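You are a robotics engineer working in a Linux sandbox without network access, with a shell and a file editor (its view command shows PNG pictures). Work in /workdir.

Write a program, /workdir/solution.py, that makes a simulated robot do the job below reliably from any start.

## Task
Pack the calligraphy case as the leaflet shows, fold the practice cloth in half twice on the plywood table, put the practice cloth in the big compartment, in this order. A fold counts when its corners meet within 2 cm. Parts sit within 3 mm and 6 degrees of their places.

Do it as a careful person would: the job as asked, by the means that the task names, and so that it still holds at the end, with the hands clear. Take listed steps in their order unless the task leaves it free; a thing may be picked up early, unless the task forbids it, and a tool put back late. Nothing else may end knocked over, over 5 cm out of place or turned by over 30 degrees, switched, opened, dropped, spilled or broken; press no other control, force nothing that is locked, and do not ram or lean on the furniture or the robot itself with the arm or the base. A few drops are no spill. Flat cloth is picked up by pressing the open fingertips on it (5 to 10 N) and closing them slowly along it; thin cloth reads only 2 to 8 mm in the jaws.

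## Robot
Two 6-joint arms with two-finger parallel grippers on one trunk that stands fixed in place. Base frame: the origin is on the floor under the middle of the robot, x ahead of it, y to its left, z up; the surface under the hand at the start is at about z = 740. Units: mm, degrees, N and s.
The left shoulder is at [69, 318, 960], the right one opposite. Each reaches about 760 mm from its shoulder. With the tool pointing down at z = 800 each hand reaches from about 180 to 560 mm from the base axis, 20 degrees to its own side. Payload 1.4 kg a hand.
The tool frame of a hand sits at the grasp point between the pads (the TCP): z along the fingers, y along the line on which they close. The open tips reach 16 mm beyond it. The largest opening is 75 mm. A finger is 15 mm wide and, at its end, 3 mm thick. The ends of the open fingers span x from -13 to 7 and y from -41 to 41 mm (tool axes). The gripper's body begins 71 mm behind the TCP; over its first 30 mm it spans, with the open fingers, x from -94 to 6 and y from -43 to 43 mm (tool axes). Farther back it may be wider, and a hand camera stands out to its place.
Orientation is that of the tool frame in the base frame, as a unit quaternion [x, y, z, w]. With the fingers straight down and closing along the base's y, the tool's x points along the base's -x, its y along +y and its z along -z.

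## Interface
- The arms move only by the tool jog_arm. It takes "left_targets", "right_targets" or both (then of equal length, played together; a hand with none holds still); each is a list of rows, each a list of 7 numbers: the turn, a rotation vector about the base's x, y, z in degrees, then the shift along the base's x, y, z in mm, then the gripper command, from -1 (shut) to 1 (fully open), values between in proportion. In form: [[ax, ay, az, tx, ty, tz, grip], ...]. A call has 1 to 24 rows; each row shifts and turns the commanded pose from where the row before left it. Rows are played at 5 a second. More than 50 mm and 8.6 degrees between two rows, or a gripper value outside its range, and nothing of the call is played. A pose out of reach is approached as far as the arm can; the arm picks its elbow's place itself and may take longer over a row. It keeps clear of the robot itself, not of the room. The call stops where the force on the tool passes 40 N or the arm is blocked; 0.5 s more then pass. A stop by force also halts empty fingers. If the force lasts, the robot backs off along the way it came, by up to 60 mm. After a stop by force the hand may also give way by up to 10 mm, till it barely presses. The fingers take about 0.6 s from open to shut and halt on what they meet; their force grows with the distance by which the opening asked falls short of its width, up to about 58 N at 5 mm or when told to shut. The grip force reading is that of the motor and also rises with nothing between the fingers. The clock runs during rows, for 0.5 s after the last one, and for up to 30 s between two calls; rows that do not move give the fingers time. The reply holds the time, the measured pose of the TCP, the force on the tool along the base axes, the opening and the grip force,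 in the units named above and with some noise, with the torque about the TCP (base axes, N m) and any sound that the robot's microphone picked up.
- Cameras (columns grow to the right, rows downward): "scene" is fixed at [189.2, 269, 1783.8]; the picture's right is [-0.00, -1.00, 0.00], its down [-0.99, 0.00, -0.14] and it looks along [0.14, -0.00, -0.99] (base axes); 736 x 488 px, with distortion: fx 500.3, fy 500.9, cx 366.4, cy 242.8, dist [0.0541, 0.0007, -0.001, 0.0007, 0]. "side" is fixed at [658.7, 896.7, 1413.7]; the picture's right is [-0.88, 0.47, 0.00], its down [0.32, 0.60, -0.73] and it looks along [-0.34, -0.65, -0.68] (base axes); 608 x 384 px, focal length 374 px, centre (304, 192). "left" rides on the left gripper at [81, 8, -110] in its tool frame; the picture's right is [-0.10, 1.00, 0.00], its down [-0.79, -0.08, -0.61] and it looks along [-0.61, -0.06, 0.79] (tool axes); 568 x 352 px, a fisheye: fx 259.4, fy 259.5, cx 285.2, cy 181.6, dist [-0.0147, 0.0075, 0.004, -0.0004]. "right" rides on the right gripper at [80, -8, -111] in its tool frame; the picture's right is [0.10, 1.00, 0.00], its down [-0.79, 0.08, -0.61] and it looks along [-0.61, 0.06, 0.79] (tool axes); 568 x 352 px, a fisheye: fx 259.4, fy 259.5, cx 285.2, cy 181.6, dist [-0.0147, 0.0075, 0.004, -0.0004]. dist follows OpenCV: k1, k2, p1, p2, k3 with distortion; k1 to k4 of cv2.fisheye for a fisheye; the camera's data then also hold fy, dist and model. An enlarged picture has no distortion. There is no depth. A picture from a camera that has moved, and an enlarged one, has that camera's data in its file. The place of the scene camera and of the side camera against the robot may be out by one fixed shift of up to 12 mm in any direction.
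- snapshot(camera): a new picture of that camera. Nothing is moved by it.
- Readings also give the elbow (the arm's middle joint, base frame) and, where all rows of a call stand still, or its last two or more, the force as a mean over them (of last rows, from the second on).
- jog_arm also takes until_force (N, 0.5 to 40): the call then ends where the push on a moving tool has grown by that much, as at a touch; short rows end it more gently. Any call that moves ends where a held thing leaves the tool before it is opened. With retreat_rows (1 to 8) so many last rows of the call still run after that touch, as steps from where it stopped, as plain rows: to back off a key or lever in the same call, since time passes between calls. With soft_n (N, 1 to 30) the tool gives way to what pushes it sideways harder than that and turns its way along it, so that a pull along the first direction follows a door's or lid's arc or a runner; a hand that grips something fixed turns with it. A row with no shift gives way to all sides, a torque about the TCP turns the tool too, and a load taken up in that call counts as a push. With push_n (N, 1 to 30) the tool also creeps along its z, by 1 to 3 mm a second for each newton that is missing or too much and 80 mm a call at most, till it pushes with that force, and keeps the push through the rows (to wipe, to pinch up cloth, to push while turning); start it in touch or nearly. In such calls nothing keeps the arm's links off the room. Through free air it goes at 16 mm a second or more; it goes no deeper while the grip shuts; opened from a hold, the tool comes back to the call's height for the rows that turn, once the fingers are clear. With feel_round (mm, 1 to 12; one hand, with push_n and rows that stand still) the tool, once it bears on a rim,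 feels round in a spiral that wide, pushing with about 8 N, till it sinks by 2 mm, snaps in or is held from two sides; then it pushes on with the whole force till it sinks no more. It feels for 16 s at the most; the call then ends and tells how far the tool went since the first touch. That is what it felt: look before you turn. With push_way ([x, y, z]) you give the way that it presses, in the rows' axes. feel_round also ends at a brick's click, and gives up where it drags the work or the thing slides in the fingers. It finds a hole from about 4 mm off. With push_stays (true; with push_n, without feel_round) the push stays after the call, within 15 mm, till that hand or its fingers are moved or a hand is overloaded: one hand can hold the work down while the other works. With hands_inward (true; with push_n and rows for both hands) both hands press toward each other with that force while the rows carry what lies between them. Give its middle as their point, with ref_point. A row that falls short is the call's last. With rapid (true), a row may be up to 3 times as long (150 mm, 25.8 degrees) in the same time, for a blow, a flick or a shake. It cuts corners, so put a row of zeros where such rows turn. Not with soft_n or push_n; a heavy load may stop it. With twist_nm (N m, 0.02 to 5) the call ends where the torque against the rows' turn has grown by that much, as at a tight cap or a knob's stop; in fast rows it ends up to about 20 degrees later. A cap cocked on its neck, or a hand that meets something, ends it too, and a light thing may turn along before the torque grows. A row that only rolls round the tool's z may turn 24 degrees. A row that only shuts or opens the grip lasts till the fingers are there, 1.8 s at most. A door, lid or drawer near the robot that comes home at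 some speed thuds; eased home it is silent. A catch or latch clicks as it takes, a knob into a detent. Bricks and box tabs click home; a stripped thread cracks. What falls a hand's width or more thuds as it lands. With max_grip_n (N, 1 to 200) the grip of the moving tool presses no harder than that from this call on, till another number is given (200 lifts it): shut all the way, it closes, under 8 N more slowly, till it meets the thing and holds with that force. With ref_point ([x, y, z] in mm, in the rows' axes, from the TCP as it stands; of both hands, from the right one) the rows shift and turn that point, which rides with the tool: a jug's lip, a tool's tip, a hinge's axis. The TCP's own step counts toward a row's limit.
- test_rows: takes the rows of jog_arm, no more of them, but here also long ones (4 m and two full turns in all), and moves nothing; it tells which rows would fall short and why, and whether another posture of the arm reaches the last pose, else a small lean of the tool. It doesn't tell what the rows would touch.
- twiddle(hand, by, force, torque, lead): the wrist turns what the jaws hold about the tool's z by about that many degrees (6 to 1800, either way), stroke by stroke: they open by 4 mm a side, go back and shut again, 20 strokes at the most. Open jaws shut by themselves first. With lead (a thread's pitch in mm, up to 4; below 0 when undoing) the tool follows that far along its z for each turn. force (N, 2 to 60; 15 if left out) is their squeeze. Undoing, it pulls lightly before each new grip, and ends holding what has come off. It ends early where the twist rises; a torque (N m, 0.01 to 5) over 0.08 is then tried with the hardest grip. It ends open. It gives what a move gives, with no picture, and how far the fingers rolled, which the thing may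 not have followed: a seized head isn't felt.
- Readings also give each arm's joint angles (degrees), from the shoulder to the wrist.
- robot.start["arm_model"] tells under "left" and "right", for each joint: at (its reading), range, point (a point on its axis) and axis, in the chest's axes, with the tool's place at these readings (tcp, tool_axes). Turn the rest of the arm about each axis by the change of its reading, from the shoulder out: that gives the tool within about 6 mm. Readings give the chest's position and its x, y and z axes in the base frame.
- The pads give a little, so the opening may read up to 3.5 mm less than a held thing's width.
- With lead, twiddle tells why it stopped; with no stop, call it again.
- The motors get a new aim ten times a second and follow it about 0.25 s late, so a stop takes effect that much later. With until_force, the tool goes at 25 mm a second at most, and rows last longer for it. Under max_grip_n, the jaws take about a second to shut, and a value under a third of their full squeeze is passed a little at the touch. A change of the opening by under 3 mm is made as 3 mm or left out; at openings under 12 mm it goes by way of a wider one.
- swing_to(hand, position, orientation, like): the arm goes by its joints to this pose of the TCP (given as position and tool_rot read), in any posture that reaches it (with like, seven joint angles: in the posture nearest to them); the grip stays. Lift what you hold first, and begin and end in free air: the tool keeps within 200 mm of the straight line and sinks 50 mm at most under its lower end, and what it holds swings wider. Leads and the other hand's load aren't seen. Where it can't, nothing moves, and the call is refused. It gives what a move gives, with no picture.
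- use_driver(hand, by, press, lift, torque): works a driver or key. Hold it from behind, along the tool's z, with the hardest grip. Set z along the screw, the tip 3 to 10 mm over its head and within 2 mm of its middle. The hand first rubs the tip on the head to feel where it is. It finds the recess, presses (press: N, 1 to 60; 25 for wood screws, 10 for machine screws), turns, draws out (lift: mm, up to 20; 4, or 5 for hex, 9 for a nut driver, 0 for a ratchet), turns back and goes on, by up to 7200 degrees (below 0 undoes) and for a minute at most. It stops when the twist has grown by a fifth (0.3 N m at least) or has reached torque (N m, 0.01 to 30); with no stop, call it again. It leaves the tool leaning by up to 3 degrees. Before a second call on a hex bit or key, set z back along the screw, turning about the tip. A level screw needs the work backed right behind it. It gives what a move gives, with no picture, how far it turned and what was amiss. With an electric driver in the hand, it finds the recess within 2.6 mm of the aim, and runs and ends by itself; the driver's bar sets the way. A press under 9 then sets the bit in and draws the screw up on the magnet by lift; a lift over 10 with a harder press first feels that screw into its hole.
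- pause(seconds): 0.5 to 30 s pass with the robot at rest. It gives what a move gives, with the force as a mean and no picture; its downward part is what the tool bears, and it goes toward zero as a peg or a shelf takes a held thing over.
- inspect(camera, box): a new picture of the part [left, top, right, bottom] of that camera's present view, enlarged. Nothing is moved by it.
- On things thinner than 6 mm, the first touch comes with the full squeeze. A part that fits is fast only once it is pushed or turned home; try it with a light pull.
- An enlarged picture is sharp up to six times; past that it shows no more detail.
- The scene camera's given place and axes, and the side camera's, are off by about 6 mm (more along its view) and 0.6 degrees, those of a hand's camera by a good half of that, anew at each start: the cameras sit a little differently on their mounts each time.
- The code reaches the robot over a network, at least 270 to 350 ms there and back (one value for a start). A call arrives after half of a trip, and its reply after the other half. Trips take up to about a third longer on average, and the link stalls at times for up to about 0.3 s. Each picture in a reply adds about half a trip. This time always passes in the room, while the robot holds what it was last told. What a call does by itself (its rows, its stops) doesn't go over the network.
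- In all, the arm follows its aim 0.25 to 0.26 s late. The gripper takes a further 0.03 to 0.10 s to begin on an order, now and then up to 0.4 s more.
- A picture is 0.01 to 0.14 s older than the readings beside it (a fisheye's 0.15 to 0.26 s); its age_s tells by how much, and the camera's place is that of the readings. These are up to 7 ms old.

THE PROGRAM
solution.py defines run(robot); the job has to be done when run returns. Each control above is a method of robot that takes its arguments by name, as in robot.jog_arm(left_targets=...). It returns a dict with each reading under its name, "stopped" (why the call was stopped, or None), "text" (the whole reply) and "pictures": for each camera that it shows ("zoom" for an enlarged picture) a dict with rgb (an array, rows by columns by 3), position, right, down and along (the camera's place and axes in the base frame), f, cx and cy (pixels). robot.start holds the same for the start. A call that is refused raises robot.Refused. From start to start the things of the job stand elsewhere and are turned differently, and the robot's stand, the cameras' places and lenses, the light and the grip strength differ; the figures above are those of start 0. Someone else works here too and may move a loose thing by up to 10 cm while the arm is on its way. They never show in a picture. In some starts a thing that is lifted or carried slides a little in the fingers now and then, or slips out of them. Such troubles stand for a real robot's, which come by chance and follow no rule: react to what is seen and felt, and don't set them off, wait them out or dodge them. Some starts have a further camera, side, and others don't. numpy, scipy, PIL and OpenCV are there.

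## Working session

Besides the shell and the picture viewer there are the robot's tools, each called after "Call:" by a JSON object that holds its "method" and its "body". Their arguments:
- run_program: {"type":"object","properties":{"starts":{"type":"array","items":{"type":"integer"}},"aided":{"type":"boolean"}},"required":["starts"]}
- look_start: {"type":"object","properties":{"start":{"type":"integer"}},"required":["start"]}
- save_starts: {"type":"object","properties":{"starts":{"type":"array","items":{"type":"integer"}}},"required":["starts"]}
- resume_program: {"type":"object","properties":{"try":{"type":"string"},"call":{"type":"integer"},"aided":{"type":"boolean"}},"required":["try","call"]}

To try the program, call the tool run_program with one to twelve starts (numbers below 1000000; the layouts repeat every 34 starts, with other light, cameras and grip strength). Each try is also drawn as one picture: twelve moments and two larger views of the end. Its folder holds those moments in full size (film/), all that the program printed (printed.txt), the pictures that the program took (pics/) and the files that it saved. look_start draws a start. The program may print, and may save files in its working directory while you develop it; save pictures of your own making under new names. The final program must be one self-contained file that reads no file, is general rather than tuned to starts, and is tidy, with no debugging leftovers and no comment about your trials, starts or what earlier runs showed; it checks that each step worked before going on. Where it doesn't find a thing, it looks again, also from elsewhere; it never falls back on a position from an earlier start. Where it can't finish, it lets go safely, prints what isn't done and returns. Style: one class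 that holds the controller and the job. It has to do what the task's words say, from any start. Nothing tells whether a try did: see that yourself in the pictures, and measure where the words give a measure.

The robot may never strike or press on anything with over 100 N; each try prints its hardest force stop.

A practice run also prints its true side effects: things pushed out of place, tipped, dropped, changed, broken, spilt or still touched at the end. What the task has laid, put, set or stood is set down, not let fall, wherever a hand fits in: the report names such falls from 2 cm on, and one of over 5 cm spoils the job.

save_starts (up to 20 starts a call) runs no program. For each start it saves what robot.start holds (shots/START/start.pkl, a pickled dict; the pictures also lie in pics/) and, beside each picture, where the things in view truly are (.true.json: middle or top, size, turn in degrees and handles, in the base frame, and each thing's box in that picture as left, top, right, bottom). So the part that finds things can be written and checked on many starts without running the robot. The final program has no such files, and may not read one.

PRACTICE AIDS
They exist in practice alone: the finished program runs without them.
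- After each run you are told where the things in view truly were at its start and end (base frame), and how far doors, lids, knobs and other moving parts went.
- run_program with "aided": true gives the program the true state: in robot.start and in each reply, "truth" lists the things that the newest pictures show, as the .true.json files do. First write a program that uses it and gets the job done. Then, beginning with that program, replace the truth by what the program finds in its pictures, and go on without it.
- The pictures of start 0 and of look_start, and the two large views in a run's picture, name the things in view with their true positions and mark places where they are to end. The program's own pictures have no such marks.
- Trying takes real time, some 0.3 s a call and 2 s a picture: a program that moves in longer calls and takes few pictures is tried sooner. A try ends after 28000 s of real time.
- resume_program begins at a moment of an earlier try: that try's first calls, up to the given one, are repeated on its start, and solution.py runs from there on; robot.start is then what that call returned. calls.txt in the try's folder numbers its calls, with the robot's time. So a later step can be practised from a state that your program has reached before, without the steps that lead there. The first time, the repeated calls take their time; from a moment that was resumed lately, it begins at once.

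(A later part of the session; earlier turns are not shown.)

```bash
cd /workdir && cat src/20_vision.py src/35_ground.py
```

```text
# ------------------------------------------------------------------------------------------ shapes

def rectangle(length, width, z, at=(0, 0)):
    corners = ((1, 1), (-1, 1), (-1, -1), (1, -1))
    return np.array([[at[0] + a * length / 2, at[1] + b * width / 2, z] for a, b in corners], float)


def block(length, width, bottom, top, at=(0, 0)):
    return np.vstack([rectangle(length, width, z, at) for z in (bottom, top)])


def circle(radius, z, at=(0, 0), count=32):
    a = np.arange(count) * 2 * np.pi / count
    return np.c_[at[0] + radius * np.cos(a), at[1] + radius * np.sin(a), np.full(count, float(z))]


def lathe(*profile, count=32):
    return np.vstack([circle(radius, z, count=count) for radius, z in profile])


def make_shape(solids, marks=()):
    """A union of convex solids (point sets), with the edges that can show in a picture.

    A mark is a closed line on the surface: its points, the normal of its face (None for a band
    round the shape) and its polarity (1 if it is darker inside, else 0).
    """
    planes, edges = [], []
    for points in solids:
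        hull = ConvexHull(points)
        planes.append(np.unique(hull.equations.round(5), axis=0))
        for i, (corners, neighbours) in enumerate(zip(hull.simplices, hull.neighbors)):
            for k, j in enumerate(neighbours):
                n1, n2 = hull.equations[i, :3], hull.equations[j, :3]
                if j > i and n1 @ n2 < 0.9999:
                    a, b = points[np.delete(corners, k)]
                    if np.cross(n1, n2) @ (b - a) < 0:
                        a, b = b, a
                    edges.append([*a, *b, *n1, *n2, n1 @ n2 < 0.8, 0])
    for points, normal, polarity in marks:
        for a, b in zip(points, np.roll(points, -1, 0)):
            n = unit((a + b) / 2 - points.mean(0)) if normal is None else normal
            edges.append([*a, *b, *n, *n, 1, polarity])
    e = np.array(edges, float)
    return Record(solids=list(solids), points=np.vstack(solids), planes=planes, a=e[:, :3],
                  b=e[:, 3:6], n1=e[:, 6:9], n2=e[:, 9:12], sharp=e[:, 12] > 0, polarity=e[:, 13],
                  polished=False, rounded=0.0)


def skin(shape, spacing):
    """Points spread over the surfaces of a shape's solids, in no order."""
    points = [shape.points]
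    for solid in shape.solids:
        for a, b, c in solid[ConvexHull(solid).simplices]:
            steps = np.linspace(0, 1, 2 + int(norm(np.array([b - a, c - a, c - b])).max() / spacing))
            u, v = grid(steps, steps)
            points.append((a + np.outer(u, b - a) + np.outer(v, c - a))[u + v < 1.001])
    points = np.vstack(points)
    kept = np.unique(np.round(points / spacing), axis=0, return_index=True)[1]
    return points[np.random.default_rng(0).permutation(kept)]


def ray_depth(shape, eye, rays):
    """How far each unit ray from the eye goes before it enters the shape; infinite if it misses."""
    depth = np.full(len(rays), np.inf)
    for planes in shape.planes:
        slope = rays @ planes[:, :3].T
        slope[np.abs(slope) < 1e-9] = 1e-9
        t = -(planes[:, :3] @ eye + planes[:, 3] + 0.05) / slope
        enter, leave = np.where(slope < 0, t, -np.inf).max(1), np.where(slope > 0, t, np.inf).min(1)
        depth = np.where((enter < leave) & (leave > 0), np.minimum(depth, enter), depth)
    return depth


def hidden(body, eye, points):
    """Which of the points the body hides from the eye."""
    back = inverse(body.pose)
    eye = apply(back, eye)
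    sight = apply(back, points) - eye
    rays, out = unit(sight), np.zeros(len(points), bool)
    centre = body.shape.points.mean(0)
    near = norm(np.cross(centre - eye, rays)) < norm(body.shape.points - centre).max()
    if near.any():
        out[near] = ray_depth(body.shape, eye, rays[near]) < norm(sight[near]) - 0.4
    return out


# ---------------------------------------------------------------------------------------- pictures

def camera_pose(picture):
    T = shift(picture['position'])
    axes = np.array([picture[k] for k in ('right', 'down', 'along')], float).T
    T[:3, :3] = Rotation.from_matrix(axes).as_matrix()
    return T


def make_view(picture, carrier, mount=np.eye(4), white=None, blockers=()):
    """A picture from a camera that sits at mount on a carrier (anything with a pose).

    The blockers are shapes that ride on the carrier and hide part of the picture.
    """
    smooth = cv2.GaussianBlur((picture['rgb'].astype(np.float32) / 255) ** 0.75, (0, 0), 0.7)
    return Record(picture=picture, image=smooth, carrier=carrier, mount=mount, white=white,
                  blockers=blockers)


def riders(view):
    return [Record(shape=shape, pose=view.carrier.pose) for shape in view.blockers]


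def eye_pose(view):
    return view.carrier.pose @ view.mount


def pixels(lens, points):
    """The pixel indices of points given in the camera's axes."""
    x, y, z = np.moveaxis(points, -1, 0)
    k = lens.get('dist')
    if lens.get('model') == 'fisheye':
        r = np.hypot(x, y) + 1e-12
        t = np.arctan2(r, z)
        scale = t * np.polyval([*k[3::-1], 1], t * t) / r
        u, v = x * scale, y * scale
    else:
        u, v = x / np.maximum(z, 1), y / np.maximum(z, 1)
        if lens.get('model') == 'radial':
            r2 = u * u + v * v
            scale = np.polyval([k[4], k[1], k[0], 1], r2)
            u, v = (u * scale + 2 * k[2] * u * v + k[3] * (r2 + 2 * u * u),
                    v * scale + 2 * k[3] * u * v + k[2] * (r2 + 2 * v * v))
    f = lens['f']
    return np.stack([f * u + lens['cx'], lens.get('fy', f) * v + lens['cy']], -1) - 0.5


def project(view, points):
    return pixels(view.picture, apply(inverse(eye_pose(view)), points))


def in_picture(view, uv, margin=3):
    lens = view.picture
    size = np.array(lens['rgb'].shape[1::-1])
    inside = ((uv > margin) & (uv < size - 1 - margin)).all(-1)
    if lens.get('model') == 'fisheye':
        inside &= norm(uv - (lens['cx'], lens['cy'])) < 1.08 * lens['f'] - margin
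    return inside


def sample(image, uv):
    """The image at a two-dimensional array of pixel positions."""
    uv = uv.astype(np.float32)
    return cv2.remap(image, uv[..., 0], uv[..., 1], cv2.INTER_LINEAR,
                     borderMode=cv2.BORDER_REPLICATE)


def outline(view, body, spacing, others=()):
    """Points along the body's visible edges, spacing pixels apart, and their outward normals.

    The sides of a polished body mirror the ground, so only the edges of its top count.
    """
    shape, to_camera = body.shape, inverse(eye_pose(view)) @ body.pose
    eye = origin(inverse(to_camera))
    sight = unit(eye - shape.a)
    f1, f2 = (sight * shape.n1).sum(1), (sight * shape.n2).sum(1)
    rim = (f1 > 0) != (f2 > 0)
    shown = rim | (shape.sharp & (f1 > 0.05) & (f2 > 0.05))
    if shape.polished:
        shown &= np.maximum(shape.n1 @ body.pose[2, :3], shape.n2 @ body.pose[2, :3]) > 0.5
    shown = np.flatnonzero(shown)
    along = shape.b - shape.a
    lengths = norm(along[shown]) * view.picture['f'] / norm(eye - (shape.a + along / 2)[shown])
    ends = np.cumsum(lengths)
    stations = np.arange(spacing / 2, lengths.sum(), spacing)
    k = np.searchsorted(ends, stations)
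    edge = shown[k]
    points = shape.b[edge] - along[edge] * ((ends[k] - stations) / lengths[k])[:, None]
    seen = apply(to_camera, points)
    uv = pixels(view.picture, seen)
    keep = np.flatnonzero((seen[:, 2] > 20) & in_picture(view, uv))
    for other in [body, *riders(view), *(b for b in others if b is not body)]:
        keep = keep[~hidden(other, origin(eye_pose(view)), apply(body.pose, points[keep]))]
    edge = edge[keep]
    way = unit(along[edge]) * np.where(f1[edge] > 0, 0.1, -0.1)[:, None]
    ahead = pixels(view.picture, seen[keep] + way @ to_camera[:3, :3].T)
    return Record(points=points[keep], uv=uv[keep], rim=rim[edge], polarity=shape.polarity[edge],
                  normal=unit(ahead - uv[keep])[:, ::-1] * [-1, 1])


def seek_edges(view, line, reach):
    """For each outline point: how far along its normal the likeliest edge lies, and its weight."""
    steps = np.arange(-reach - 1, reach + 1.01, 0.5)
    across = line.uv[:, None] + steps[:, None] * line.normal[:, None]
    tangent = line.normal[:, None, ::-1] * [1, -1]
    profile = sum(sample(view.image, across + k * tangent) for k in (-1.2, 0, 1.2)) / 3
    change = profile[:, 2:] - profile[:, :-2]
    slope = np.where(line.polarity[:, None] * change.sum(2) < 0, 0, norm(change))
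    middle, steps = slope[:, 1:-1], steps[2:-2]
    peaks = (middle >= slope[:, :-2]) & (middle > slope[:, 2:]) & (middle > 0.006)
    merit = peaks * np.sqrt(middle) * np.exp(-(steps / reach) ** 2)
    row, k = np.arange(len(merit)), merit.argmax(1)
    before, peak, after = slope[row, k], slope[row, k + 1], slope[row, k + 2]
    offset = steps[k] + 0.25 * (before - after) / np.minimum(before - 2 * peak + after, -1e-9)
    weight = np.where(merit[row, k] > 0, np.minimum(1, peak / 0.03), 0)
    return np.where(weight > 0, offset, 0), weight


def doubt_about(pose, frame, spreads):
    """The covariance, in a pose's own axes, of turns about and shifts along the axes of a frame."""
    T = inverse(pose) @ frame
    carry = np.kron(np.eye(2), T[:3, :3])
    carry[3:, :3] = np.radians(np.cross(origin(T), T[:3, :3].T).T)
    return carry @ np.diag(np.square(spreads)) @ carry.T


def unknown(thing, spread, prior=None):
    """A pose to be fitted, with its prior: six spreads, or a covariance, in its own axes."""
    spread = np.asarray(spread, float)
    covariance = np.diag(spread ** 2) if spread.ndim == 1 else spread
    return Record(thing=thing, prior=thing.pose if prior is None else prior,
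                  weight=np.linalg.inv(covariance))


def align(views, bodies, unknowns, reaches, others=(), spacing=5):
    """Move the unknown poses (of bodies or camera carriers) till the bodies' edges meet the views'.

    Edges are sought within each of the reaches (pixels) in turn. Returns, for each body, how many
    outline points were in view and what share of them found its edge, and the information that
    the edges hold on the unknowns.
    """
    slots = {id(u.thing): slice(6 * k, 6 * k + 6) for k, u in enumerate(unknowns)}
    size = 6 * len(unknowns)
    information = np.zeros((size, size))
    for reach in reaches:
        found = []
        for view in views:
            for number, body in enumerate(bodies):
                line = outline(view, body, spacing, [*bodies, *others])
                if not len(line.uv):
                    continue
                offset, weight = seek_edges(view, line, reach)
                world = apply(body.pose, line.points)
                slope = np.stack([((project(view, world + 0.05 * d) - line.uv) * line.normal).sum(1)
                                  for d in np.eye(3)], 1) / 0.05
                row = np.zeros((len(world), size))
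                for thing, sign in ((body, 1), (view.carrier, -1)):
                    if id(thing) in slots:
                        own, lever = sign * slope @ thing.pose[:3, :3], apply(inverse(thing.pose), world)
                        row[:, slots[id(thing)]] = np.c_[np.radians(np.cross(lever, own)), own]
                leeway = np.maximum(1, body.shape.rounded * norm(slope))
                found.append((row, offset, weight, leeway, np.full(len(world), number)))
        if not found:
            return Record(count=np.zeros(len(bodies)), share=np.zeros(len(bodies)),
                          information=information)
        J, offset, weight, leeway, owner = map(np.concatenate, zip(*found))
        prior, pull, step = np.zeros((size, size)), np.zeros(size), np.zeros(size)
        for u in unknowns:
            k = slots[id(u.thing)]
            prior[k, k], pull[k] = u.weight, u.weight @ untwist(inverse(u.thing.pose) @ u.prior)
        for narrowing in (2, 3, 4, 5):
            scale = max(0.7, reach / narrowing)
            trust = weight / (1 + ((offset - J @ step) / scale) ** 2) ** 2 * 0.3 / scale
            information = (J.T * trust) @ J
            step = np.linalg.solve(information + prior, (J.T * trust) @ offset + pull)
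        for u in unknowns:
            u.thing.pose = u.thing.pose @ twist(step[slots[id(u.thing)]])
    met = np.minimum(1, 2 * weight) * (np.abs(offset - J @ step) < leeway)
    count = np.bincount(owner, minlength=len(bodies))
    return Record(count=count, share=np.bincount(owner, met, len(bodies)) / np.maximum(count, 1),
                  information=information)


def best_slide(view, bodies, span, others=(), spacing=9):
    """The shift of the bodies' outlines in the picture, within span pixels, that meets most edges."""
    lines = [outline(view, body, spacing, [*bodies, *others]) for body in bodies]
    uv, normal, polarity = (np.concatenate([getattr(line, key) for line in lines])
                            for key in ('uv', 'normal', 'polarity'))
    if not len(uv):
        return np.zeros(2)
    steps = np.linspace(-span, span, 2 * int(span / 1.5) + 1)
    slides = np.stack(grid(steps, steps), 1)
    moved = uv + slides[:, None]
    change = sample(view.image, moved + 1.2 * normal) - sample(view.image, moved - 1.2 * normal)
    slope = np.where(polarity * change.sum(2) < 0, 0, norm(change))
    return slides[np.tanh(slope / 0.06).mean(1).argmax()]


def plan_view(view, low, high, z, cell):
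    """The colours on the plane at height z, rows along x and columns along y; NaN where unseen."""
    xs, ys = np.arange(low[0], high[0], cell), np.arange(low[1], high[1], cell)
    points = np.stack(np.broadcast_arrays(xs[:, None], ys, z), -1)
    uv = project(view, points)
    colour = sample(view.picture['rgb'], uv).astype(np.float32) + 1
    return np.where(in_picture(view, uv, 0)[..., None], colour, np.nan)


# -------------------------------------------------------------------------------- the height field

CELL = 2.0
CORNER = np.array([0.0, -760.0])
CELLS = (460, 880)


def cover(image, points, value):
    """Paint the convex hull of points that are given as rows and columns."""
    hull = cv2.convexHull(np.round(points[:, ::-1] * 16).astype(np.int32))
    return cv2.fillConvexPoly(image, hull, value, cv2.LINE_8, 4)


def height_field(bodies):
    """The height of the table and of the bodies on it, rows along x and columns along y."""
    field = np.full(CELLS, TABLE, np.float32)
    for body in bodies:
        for solid in body.shape.solids:
            points = apply(body.pose, solid)
            planes = ConvexHull(points).equations
            low, high = (np.clip((p[:2] - CORNER) // CELL + 1, 0, CELLS).astype(int)
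                         for p in (points.min(0), points.max(0)))
            i, j = grid(np.arange(low[0], high[0]), np.arange(low[1], high[1]))
            upward = planes[:, 2] > -1e-6
            level = -((np.c_[i, j] * CELL + CORNER) @ planes[:, :2].T + planes[:, 3])
            level /= np.where(upward, np.maximum(planes[:, 2], 1e-6), planes[:, 2])
            top, bottom = level[:, upward].min(1), level[:, ~upward].max(1)
            field[i, j] = np.where(top > bottom, np.maximum(field[i, j], top), field[i, j])
        for rim, depth in POCKETS if body.shape is CASE else ():
            rim = apply(body.pose, rim + np.sign(rim - rim.mean(0)) * [1, 1, 0])
            cover(field, (rim[:, :2] - CORNER) / CELL, TABLE + INSERT - depth)
    return field


def widened(field, by):
    size = 2 * round(by / CELL) + 1
    return cv2.dilate(field, cv2.getStructuringElement(cv2.MORPH_ELLIPSE, (size, size)))


def headroom(field, points):
    """How far the points are above the field."""
    cell = np.clip((points[..., :2] - CORNER) / CELL + 0.5, 0, np.subtract(CELLS, 1)).astype(int)
    return points[..., 2] - field[cell[..., 0], cell[..., 1]]


def settled(part, pose, field):
    """The pose in which a part rests on the field, leaning from the given one where it must."""
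    points = part.skin @ pose[:3, :3].T
    depth = -points[:, 2].min()
    points, lean = points[points[:, 2] < min(11 - depth, -1)], np.zeros(2)
    level = np.ptp(headroom(field, points * [1.1, 1.1, 0] + origin(pose))) < 0.5
    for step, count in ((1, 0),) if level else ((5, 6), (1, 4)):
        a, b = grid(*(middle + step * np.arange(-count, count + 1) for middle in lean))
        leans = turn(X, a) @ turn(Y, b)
        rise = -headroom(field, apply(leans, points) + origin(pose)).min(1)
        k = (rise + depth * (1 - leans[:, 2, 2]) + 0.02 * np.hypot(a, b)).argmin()
        lean = np.array([a[k], b[k]])
    return lift(rise[k]) @ shift(origin(pose)) @ leans[k] @ shift(-origin(pose)) @ pose
```

```bash
cd /workdir && cat src/60_parts.py
```

```text
    # -------------------------------------------------------------------------------- planning moves

    def seats(self, part):
        """Every pose in which the part would be packed."""
        base = self.case.pose if part.base is None else squared(part.base.pose, UP)
        packed = [other for other in self.parts if other.packed and other.name == part.name]
        spins = turn(Z, np.arange(0, 360, 360 / (part.symmetry or 12)))
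        return np.array([base @ seat @ spin for seat in part.seats for spin in spins
                         if all(norm(origin(base @ seat) - origin(o.pose)) > 20
                                for o in packed if o is not part)])

    def misfit(self, part, pose):
        """The seat nearest to a pose, how far the pose is beside it at most, and how far above."""
        seats = self.seats(part)
        if not part.symmetry:
            seats = seats[:1] @ turn(Z, heading((inverse(seats[0]) @ pose)[:3, 0]))
        points = part.shape.points[part.shape.points[:, 2] < 12 - part.height / 2 + 0.1]
        off = apply(pose, points) - apply(seats, points)
        k = norm(off).max(1).argmin()
        return Record(seat=seats[k], beside=norm(off[k, :, :2]).max(), above=off[k, :, 2].max())

    def stops(self, part, field):
        """Free, level places where the part can be set down on its way, and what each costs."""
        floors = [(self.case.pose @ shift(COMPARTMENT + (x, y, 0)), 0)
                  for x in (-65, 0, 65) for y in (-35, 0, 40)]
        if len(part.stances) > 1:
            floors += [(self.board.pose @ shift((x, y, BOARD_TOP)), 5)
                       for x, y in ((-110, -60), (-20, -60), (70, -60), (110, 40))]
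        poses, costs = [], []
        for floor, cost in floors:
            for number, stance in enumerate(part.stances):
                depth = apply(stance, part.shape.points)[:, 2].min()
                for yaw in range(0, 360, 30):
                    poses.append(floor @ turn(Z, yaw) @ lift(-depth) @ stance)
                    costs.append(cost + 5 * number)
        poses = np.array(poses)
        free = headroom(widened(field, 8), apply(poses, part.skin[::3])).min(1) > -1
        return poses[free], np.array(costs, float)[free]

    def strain(self, hand, T, spans, field):
        """What it costs to open or close the fingers at tool poses; infinite where it cannot be."""
        tilt = angle_between(T[..., :3, 2], -UP)
        spans = np.broadcast_to(np.ceil(spans), tilt.shape)
        margin, room, cramped = np.full((3, *tilt.shape), -1.0)
        near = (tilt < 66) & (spans < 67)
        margin[near] = np.minimum(self.reach_margin(hand, T[near]),
                                  self.reach_margin(hand, lift(14) @ T[near]))
        for span in np.unique(spans[margin > 2]):
            points, keep_off = hand_points(span, 10)
            chosen = np.argwhere((margin > 2) & (spans == span))
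            for chunk in np.array_split(chosen, 1 + len(chosen) // 2000):
                index = tuple(chunk.T)
                placed = apply(T[index], points)
                room[index] = (headroom(field, placed) - keep_off).min(1)
                cramped[index] = np.maximum(0, 195 - placed[..., 0].min(1))
        cost = 0.1 + (tilt / 12) ** 2 + np.maximum(0, 10 - margin) + 2 * np.maximum(0, 2 - room)
        return np.where(room > 0, cost + cramped / 2, np.inf)

    def ways_askew(self, part, hand, onward, field):
        """A few ways to take a part that no square grasp suits, with their costs."""
        ways = []
        for grasp, cost in zip(part.grasps, onward):
            T = part.pose @ grasp.pose
            if np.isfinite(cost) and T[2, 2] < -0.5 and abs(T[2, 1]) < 0.5:
                poses, costs = askew(part, grasp)
                costs = costs + cost + self.strain(hand, poses, grasp.width, field)
                ways += [(c, pose, grasp) for c, pose in zip(costs, poses) if np.isfinite(c)]
        found = []
        for cost, pose, grasp in sorted(ways, key=lambda way: way[0]):
            entry = straddled(part, grasp, pose)
            if entry and np.isfinite(self.strain(hand, part.pose @ entry.pose[None], entry.span, field)):
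                found.append(Record(cost=cost, hand=hand, grasp=grasp, entry=entry))
            if len(found) == 30:
                break
        return found

    def plan(self, part):
        """The first grasp on the cheapest way to the part's seat, by way of stops; None without one."""
        part.pose, field = in_stance(part), self.obstacles(part)
        stops, tolls = self.stops(part, field)
        seats = lift(part.drop) @ self.seats(part)
        poses = np.concatenate([stops, seats, part.pose[None]])
        holds, spans, prices = (np.array([getattr(grasp, key) for grasp in part.grasps])
                                for key in ('pose', 'span', 'cost'))
        strains = {hand: self.strain(hand, poses[:, None] @ holds, spans, field) + prices
                   for hand in SIDE}
        strains['left'][len(stops):-1] = np.inf
        strains['right'][len(stops):-1] *= np.where(prices < 10, 4, np.inf)
        to_go = np.r_[np.full(len(stops), np.inf), np.zeros(len(seats))]
        for _ in range(4):
            onward = {hand: (strain[:-1] + to_go[:, None]).min(0) for hand, strain in strains.items()}
            totals = np.array([strains[hand] + onward[hand] for hand in SIDE])
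            to_go[:len(stops)] = totals[:, :len(stops)].min((0, 2)) + tolls + 25
        ways = [Record(cost=cost, hand=hand, grasp=grasp, entry=grasp)
                for hand, costs in zip(SIDE, totals[:, -1])
                for grasp, cost in zip(part.grasps, costs) if np.isfinite(cost)]
        if len(ways) < 3:
            for hand in SIDE:
                ways += self.ways_askew(part, hand, onward[hand] + prices + 10, field)
        for way in sorted(ways, key=lambda way: way.cost + 12 * part.missed.count((way.hand, id(way.grasp))))[:25]:
            T = part.pose @ way.entry.pose
            if self.allowed(way.hand, T, self.approach(way.hand, part, T)):
                return Record(**vars(way), source=part.pose, to_go=to_go, stops=len(stops),
                              places=inverse(self.case.pose) @ poses[:-1])
        return None

    def destination(self, part, plan):
        """The best place for the part as the hand now holds it, and whether that is its seat."""
        places, field = self.case.pose @ plan.places, self.obstacles(part)
        for hold, slack in ((inverse(self.arms[plan.hand].hold), 2.5), (plan.grasp.pose, 0)):
            costs = self.strain(plan.hand, lift(slack) @ places @ hold, plan.grasp.width, field)
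            costs[plan.stops:] *= np.inf if plan.hand == 'left' or plan.grasp.cost >= 10 else 4
            costs += np.minimum(plan.to_go, 1000)
            for k in np.argsort(costs)[:np.isfinite(costs).sum()]:
                if self.allowed(plan.hand, places[k] @ hold):
                    return places[k], k >= plan.stops
        return plan.source, False

    def drags(self, part):
        """Shifts along the table that would bring a part to a freer place, the best first."""
        field, ground = self.obstacles(part), height_field([*self.bodies(part), self.leaflet, self.trunk])
        feet = apply(part.pose, part.skin) * (1, 1, 0)
        feet[:, 2] = 1 + min(-headroom(ground, feet).min(), TABLE + BOARD_TOP)
        holds, spans = (np.array([getattr(grasp, key) for grasp in part.grasps]) for key in ('pose', 'span'))
        found = []
        for length, bearing in zip(*grid((45, 70, 95), range(0, 360, 20))):
            step = apply(turn(Z, bearing), (length, 0, 0))
            if headroom(ground, feet + np.linspace(0.2, 1, 9)[:, None, None] * step).min() > 0:
                goal = settled(part, shift(step) @ squared(part.pose, UP), field)
                cost = min(self.strain(hand, goal @ holds, spans + 6, field).min() for hand in SIDE)
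                found.append((min(cost, 99) + length / 30 + norm(origin(goal - self.board.pose)) / 15, step))
        return [step for _, step in sorted(found, key=lambda pair: pair[0])]

    def plan_rake(self, part):
        """A hand and the tool poses with which its shut fingertips drag the part to a freer place."""
        field, (points, keep_off) = self.obstacles(part), hand_points(0)
        level = squared(part.pose, UP)
        height = apply(level, part.shape.points)[:, 2].max() - level[2, 3]
        top = origin(part.pose) + (height - 3 * part.hollow) * UP
        bearing, tilt, spin = grid(range(0, 360, 20), range(0, 56, 6), range(0, 360, 30))
        tools = turn(Z, bearing) @ turn(Y, -tilt) @ turn(Z, spin) @ DOWN @ lift(-16)
        for step in self.drags(part)[:12]:
            ways, options = shift(top + np.outer((0, 0.5, 1), step))[:, None] @ tools, []
            room = (headroom(field, apply(ways, points)) - keep_off).min((0, 2))
            for hand in SIDE:
                margin = np.minimum(self.reach_margin(hand, ways).min(0), self.reach_margin(hand, lift(15) @ ways[0]))
                cost = (tilt / 12) ** 2 + np.maximum(0, 8 - margin) + np.maximum(0, 8 - room)
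                cost += np.maximum(0, 195 - apply(ways[0], points)[..., 0].min(1)) / 2
                options += [(cost[k], hand, ways[:, k]) for k in np.flatnonzero((margin > 2) & (room > 2))]
            for _, hand, way in sorted(options, key=lambda option: option[0])[:30:3]:
                if self.allowed(hand, *way[::-1]):
                    return hand, way
        raise RuntimeError(f'no hand can reach the {part.name} where it lies')

    def opening(self, T, width, field):
        """The widest gap, of a few, with which the fingers fit round the part at this tool pose."""
        for extra in (24, 18, 14):
            points, keep_off = hand_points(width, extra + 2)
            if width + extra <= 75 and (headroom(field, apply(lift(1.5) @ T, points)) > keep_off).all():
                return width + extra
        return min(width + 10, 75)

    # -------------------------------------------------------------------------------- handling parts

    def take_turn(self, hand):
        self.park('left' if hand == 'right' else 'right', 20)

    def approach(self, hand, part, T):
        """The pose above a grasp from which the fingers go down round the part."""
        above = shift(headroom_needed(part, T) * unit(UP - T[2, 1] * T[:3, 1])) @ T
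        return above if self.reach_margin(hand, above) > 1 else lift(14) @ T

    def run_up(self, hand, T, above):
        """A pose about at one above another, from which every joint has some way to go."""
        errors = self.arms[hand].errors
        links, start = true_links(hand, np.array([T, above]), errors)
        way = np.nan_to_num(start - links)
        way = np.where(way < 0, -1, 1) * np.maximum(np.abs(way), (0.6, 0.6, 0.6, 0.8, 0.8, 1.0))
        return true_pose(hand, links + way, errors)

    def measure_hold(self, hand, view, resting=False):
        """Fit the pose of the held part in the hand. False if it is not seen there.

        A brush's pitch hardly shows, and does not count: it pivots level as it is laid down.
        A paperweight on end shows only its end, which tells nothing.
        """
        arm = self.arms[hand]
        part, tool = arm.held, self.tool(hand)
        others, expected, fits = self.bodies(part), tool @ arm.hold, []
        if part.shape.polished and abs(expected[2, 0]) > 0.7:
            return True
        pitches, loose = (0,) if part.drop or part.shape.polished else (0, 12, -12), 0.02 if part.drop else 1
        for spread, slips in ((0.5, [(0, 0)]), (4, grid(pitches, (0, 1)))):
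            for pitch, slide in np.reshape(slips, (2, -1)).T:
                part.pose = tool @ turn(Y, pitch) @ arm.hold
                doubt = doubt_about(part.pose, tool, [0.7, 3 * spread * loose, 0.7, spread, 0.4, spread])
                if resting:
                    floor = doubt_about(part.pose, shift(origin(part.pose)), [99, 99, 99, 99, 99, 0.4])
                    spreads = [1, (2 + spread) * loose, 1.5, 1 + spread, 0.6, 1 + spread]
                    doubt = doubt_about(part.pose, tool, spreads)
                    doubt = np.linalg.inv(np.linalg.inv(doubt) + np.linalg.inv(floor))
                if slide:
                    steps = project(view, origin(part.pose) + np.array([tool[:3, 0], 0 * UP]))
                    way = steps[0] - steps[1]
                    slid = best_slide(view, [part], 24, others, 4) @ way / (way @ way)
                    part.pose = shift(slid * tool[:3, 0]) @ part.pose
                reaches = [9, 6, 4, 3, 2] if spread > 1 else [5, 3, 2]
                fit = align([view], [part], [unknown(part, doubt, expected)], reaches, others, 3)
                fits.append(Record(edges=fit.share[0] - 0.06 * len(fits[:1]), pose=part.pose))
            if fits[0].edges > 0.8:
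                break
        best = max(fits, key=lambda fit: fit.edges)
        part.pose = best.pose if best.edges > 0.4 else expected
        arm.hold = inverse(tool) @ part.pose
        return best.edges > 0.4

    def holds(self, hand, width):
        return width - 5 < self.arms[hand].gap < width + 4

    def pick(self, part, plan):
        """Take up a part. False if it was not as planned, and the hand is empty."""
        hand, grasp, entry = plan.hand, plan.grasp, plan.entry
        arm, field = self.arms[hand], self.obstacles(part)
        self.take_turn(hand)
        if not self.travel(hand, self.raised(hand, part.pose @ entry.pose, HOVER), max(entry.span + 14, 45)):
            part.missed.append((hand, id(grasp)))
            return False
        self.inspect_part(hand, part)
        if part.pose is None:
            return False
        part.pose = nearest_twin(part, plan.source)
        T, change = part.pose @ entry.pose, untwist(inverse(plan.source) @ part.pose)
        if (norm(change[:3]) > 12 or norm(change[3:]) > 10
                or np.isinf(self.strain(hand, lift(0.7) @ T[None], entry.span, field))):
            return False
        gap, above = self.opening(T, entry.span, field), self.approach(hand, part, T)
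        for _ in range(3):
            self.move({hand: [self.run_up(hand, above, lift(10) @ above), above]}, 6,
                      {hand: gap / 37.5 - 1}, learn=True)
            if norm(origin(self.tool(hand) - above)[:2]) < (gap - entry.span) / 6:
                break
        self.move({hand: T}, 6)
        if self.tool(hand)[2, 3] > T[2, 3] + 1.2:
            self.move({hand: T}, 6)
        if norm(origin(self.tool(hand) - T)) < 5:
            self.set_gap(hand, grasp.width - 1, 3 if entry is grasp else 8)
            self.set_gap(hand, 0, 2)
        rolled = part.shape.polished and (arm.gap > 16.6) != (grasp.width > 17)
        if rolled or not self.holds(hand, grasp.width):
            if self.holds(hand, grasp.width):
                part.pose = part.pose @ turn(X, 90)
            else:
                part.missed.append((hand, id(grasp)))
            self.release(hand, gap)
            self.inspect_part(hand, part, 0.8)
            return False
        hold = inverse(self.tool(hand)) @ part.pose
        hold = squared(hold, np.array([0.0, 1, 0]), hold[:3, :3] @ grasp.pose[:3, 1])
        arm.held, arm.hold = part, shift((0, -apply(hold, origin(grasp.pose))[1], 0)) @ hold
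        self.measure_hold(hand, self.look(hand), resting=entry is grasp)
        return True

    def release(self, hand, gap):
        """Open the fingers to a gap and lift the hand clear."""
        arm = self.arms[hand]
        if arm.held:
            arm.held.pose = self.tool(hand) @ arm.hold
        arm.grip, arm.held = max(arm.grip, (arm.gap - 4) / 37.5 - 1), None
        arm.leads = (arm.leads + LEADS) / 2
        self.set_gap(hand, gap, 4)
        here = self.tool(hand)
        self.move({hand: [self.raised(hand, here, height) for height in (12, HOVER + 10)]}, 10)

    def set_down(self, hand, T):
        """Lower the held part onto a floor, with the tool at this pose."""
        for _ in range(2):
            if not self.move({hand: [self.run_up(hand, lift(7) @ T, lift(17) @ T), lift(7) @ T]}, 7, learn=True):
                return
            if norm(origin(self.tool(hand) - T) - 7 * UP) < 3:
                break
        for depth in (1.5, 3, 5):
            if not self.move({hand: lift(-depth) @ T}, 3) or self.tool(hand)[2, 3] < T[2, 3] + 1:
                return

    def aim(self, hand, part, seat):
        """The turns of shoulder and wrist that put the held part on its pocket's rim, centred.

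        Also gives how many mm a degree of each joint moves the part.
        """
        arm = self.arms[hand]
        links = self.links(hand) + np.vstack([np.zeros(6), 0.1 * np.eye(6)])
        poses = inverse(seat) @ true_pose(hand, links, arm.errors) @ arm.hold
        foot = part.height / 2 * UP
        miss = np.c_[apply(poses, -foot) + foot - part.depth * UP,
                     part.radius * poses[:, 1, 0] if part.symmetry else links[:, 5] - links[0, 5]]
        slope, turns, used = (miss[1:] - miss[0]) / 0.1, np.zeros(6), [1, 3, 4, 5]
        turns[used] = np.linalg.solve(slope[used].T, -miss[0])
        return turns, norm(slope)

    def insert(self, hand, part):
        """Line the held part up over its seat and lower it in. False if it did not go in.

        The joints stick and slip, so the fewer move, the better the aim: the wrist alone lines
        the part up, and the shoulder alone takes it past the rim.
        """
        arm, shoulder_only = self.arms[hand], np.eye(6)[1]
        for _ in range(5):
            seat = self.misfit(part, part.pose).seat
            T = lift(part.depth) @ seat @ inverse(arm.hold)
            if self.reach_margin(hand, T) < 1:
                return False
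            links = true_links(hand, T, arm.errors)
            per_mm = shoulder_only * np.degrees(1 / levers(hand, links, origin(arm.hold))[1])
            T = true_pose(hand, links + 6.5 * per_mm, arm.errors)
            path = [self.run_up(hand, T, lift(10) @ T), T]
            for nudge in range(9):
                if not self.move({hand: path}, 5, learn=True):
                    return False
                view = self.look(hand)
                if not view.placed or not self.measure_hold(hand, view):
                    return False
                turns, reach = self.aim(hand, part, seat)
                wrong = np.abs(turns) * reach > (0.8 if part.drop else 0.4) + 0.04 * nudge
                lost = abs(turns[1] / per_mm[1] + 6.5) > 6
                wrong[1] = False
                if lost or not wrong.any():
                    break
                end = self.links(hand) + turns * wrong
                start = end - np.sign(turns) * wrong * np.maximum(np.abs(turns), 0.6)
                path = true_pose(hand, np.array([start, end]), arm.errors)
            if lost or np.abs(turns * reach)[3:].max() > 1.6:
                continue
            past_rim = true_pose(hand, self.links(hand) + turns * shoulder_only - 2.5 * per_mm, arm.errors)
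            if not self.move({hand: [past_rim, lift(part.drop - 2) @ seat @ inverse(arm.hold)]}, 3):
                return False
            self.measure_hold(hand, self.look(hand))
            fit = self.misfit(part, part.pose)
            if fit.above < part.drop + 2.5 and fit.beside < 2.4:
                return True
        return False

    def carry(self, part, plan):
        """Bring the held part to its seat or to a stop on the way, and let go of it there."""
        hand, arm, width = plan.hand, self.arms[plan.hand], plan.grasp.width
        self.move({hand: [self.raised(hand, self.tool(hand), height) for height in (8, HOVER)]}, 8)
        for _ in range(4):
            if not self.holds(hand, width):
                break
            place, final = self.destination(part, plan)
            hover = self.raised(hand, place @ inverse(arm.hold), HOVER - 10 + final * part.depth)
            if not self.travel(hand, hover):
                continue
            view = self.look(hand)
            if not view.placed:
                self.survey()
                continue
            self.measure_hold(hand, view)
            if self.reach_margin(hand, place @ inverse(arm.hold)) < 1:
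                continue
            if not final:
                self.set_down(hand, place @ inverse(arm.hold))
            elif not self.insert(hand, part):
                plan.to_go[plan.stops:] += 40
                self.move({hand: self.raised(hand, self.tool(hand), 20)}, 8)
                continue
            if self.holds(hand, width):
                self.release(hand, self.opening(self.tool(hand), width, self.obstacles(part)))
                part.pose = self.misfit(part, part.pose).seat if final else part.pose
                self.inspect_part(hand, part)
                return
        if self.holds(hand, width):
            raise RuntimeError(f'the {part.name} could not be set down')
        self.release(hand, 75)
        part.pose = None

    def rake(self, part):
        """Drag a part that is hard to take to a freer place, the shut fingertips in it or pressed on it."""
        hand, way = self.plan_rake(part)
        self.take_turn(hand)
        self.travel(hand, self.raised(hand, way[0], HOVER), 0)
        before = origin(part.pose)
        self.inspect_part(hand, part)
        if part.pose is None or norm(origin(part.pose) - before) > 10:
            return
        way = shift(origin(part.pose) - before) @ way
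        self.move({hand: [lift(15) @ way[0], lift(8) @ way[0]]}, 8)
        self.move({hand: way[0]}, 3, press=0 if part.hollow else 7)
        self.move({hand: way[1:]}, 8, press=0 if part.hollow else 7)
        self.move({hand: [self.raised(hand, self.tool(hand), height) for height in (18, HOVER + 15)]}, 8)
        part.pose, part.missed = shift(origin(way[-1] - way[0])) @ part.pose, []
        self.inspect_part(hand, part)

    def pack(self, part):
        for _ in range(16):
            if part.pose is None:
                self.seek(part)
            fit = self.misfit(part, part.pose)
            part.packed = fit.beside < 2.8 and fit.above < min(3.5, 0.55 * part.depth)
            if part.packed:
                return
            plan = self.plan(part)
            if plan is None or len(part.missed) > 2:
                self.rake(part)
            elif self.pick(part, plan):
                part.missed = []
                self.carry(part, plan)
        raise RuntimeError(f'the {part.name} would not go into its place')
```

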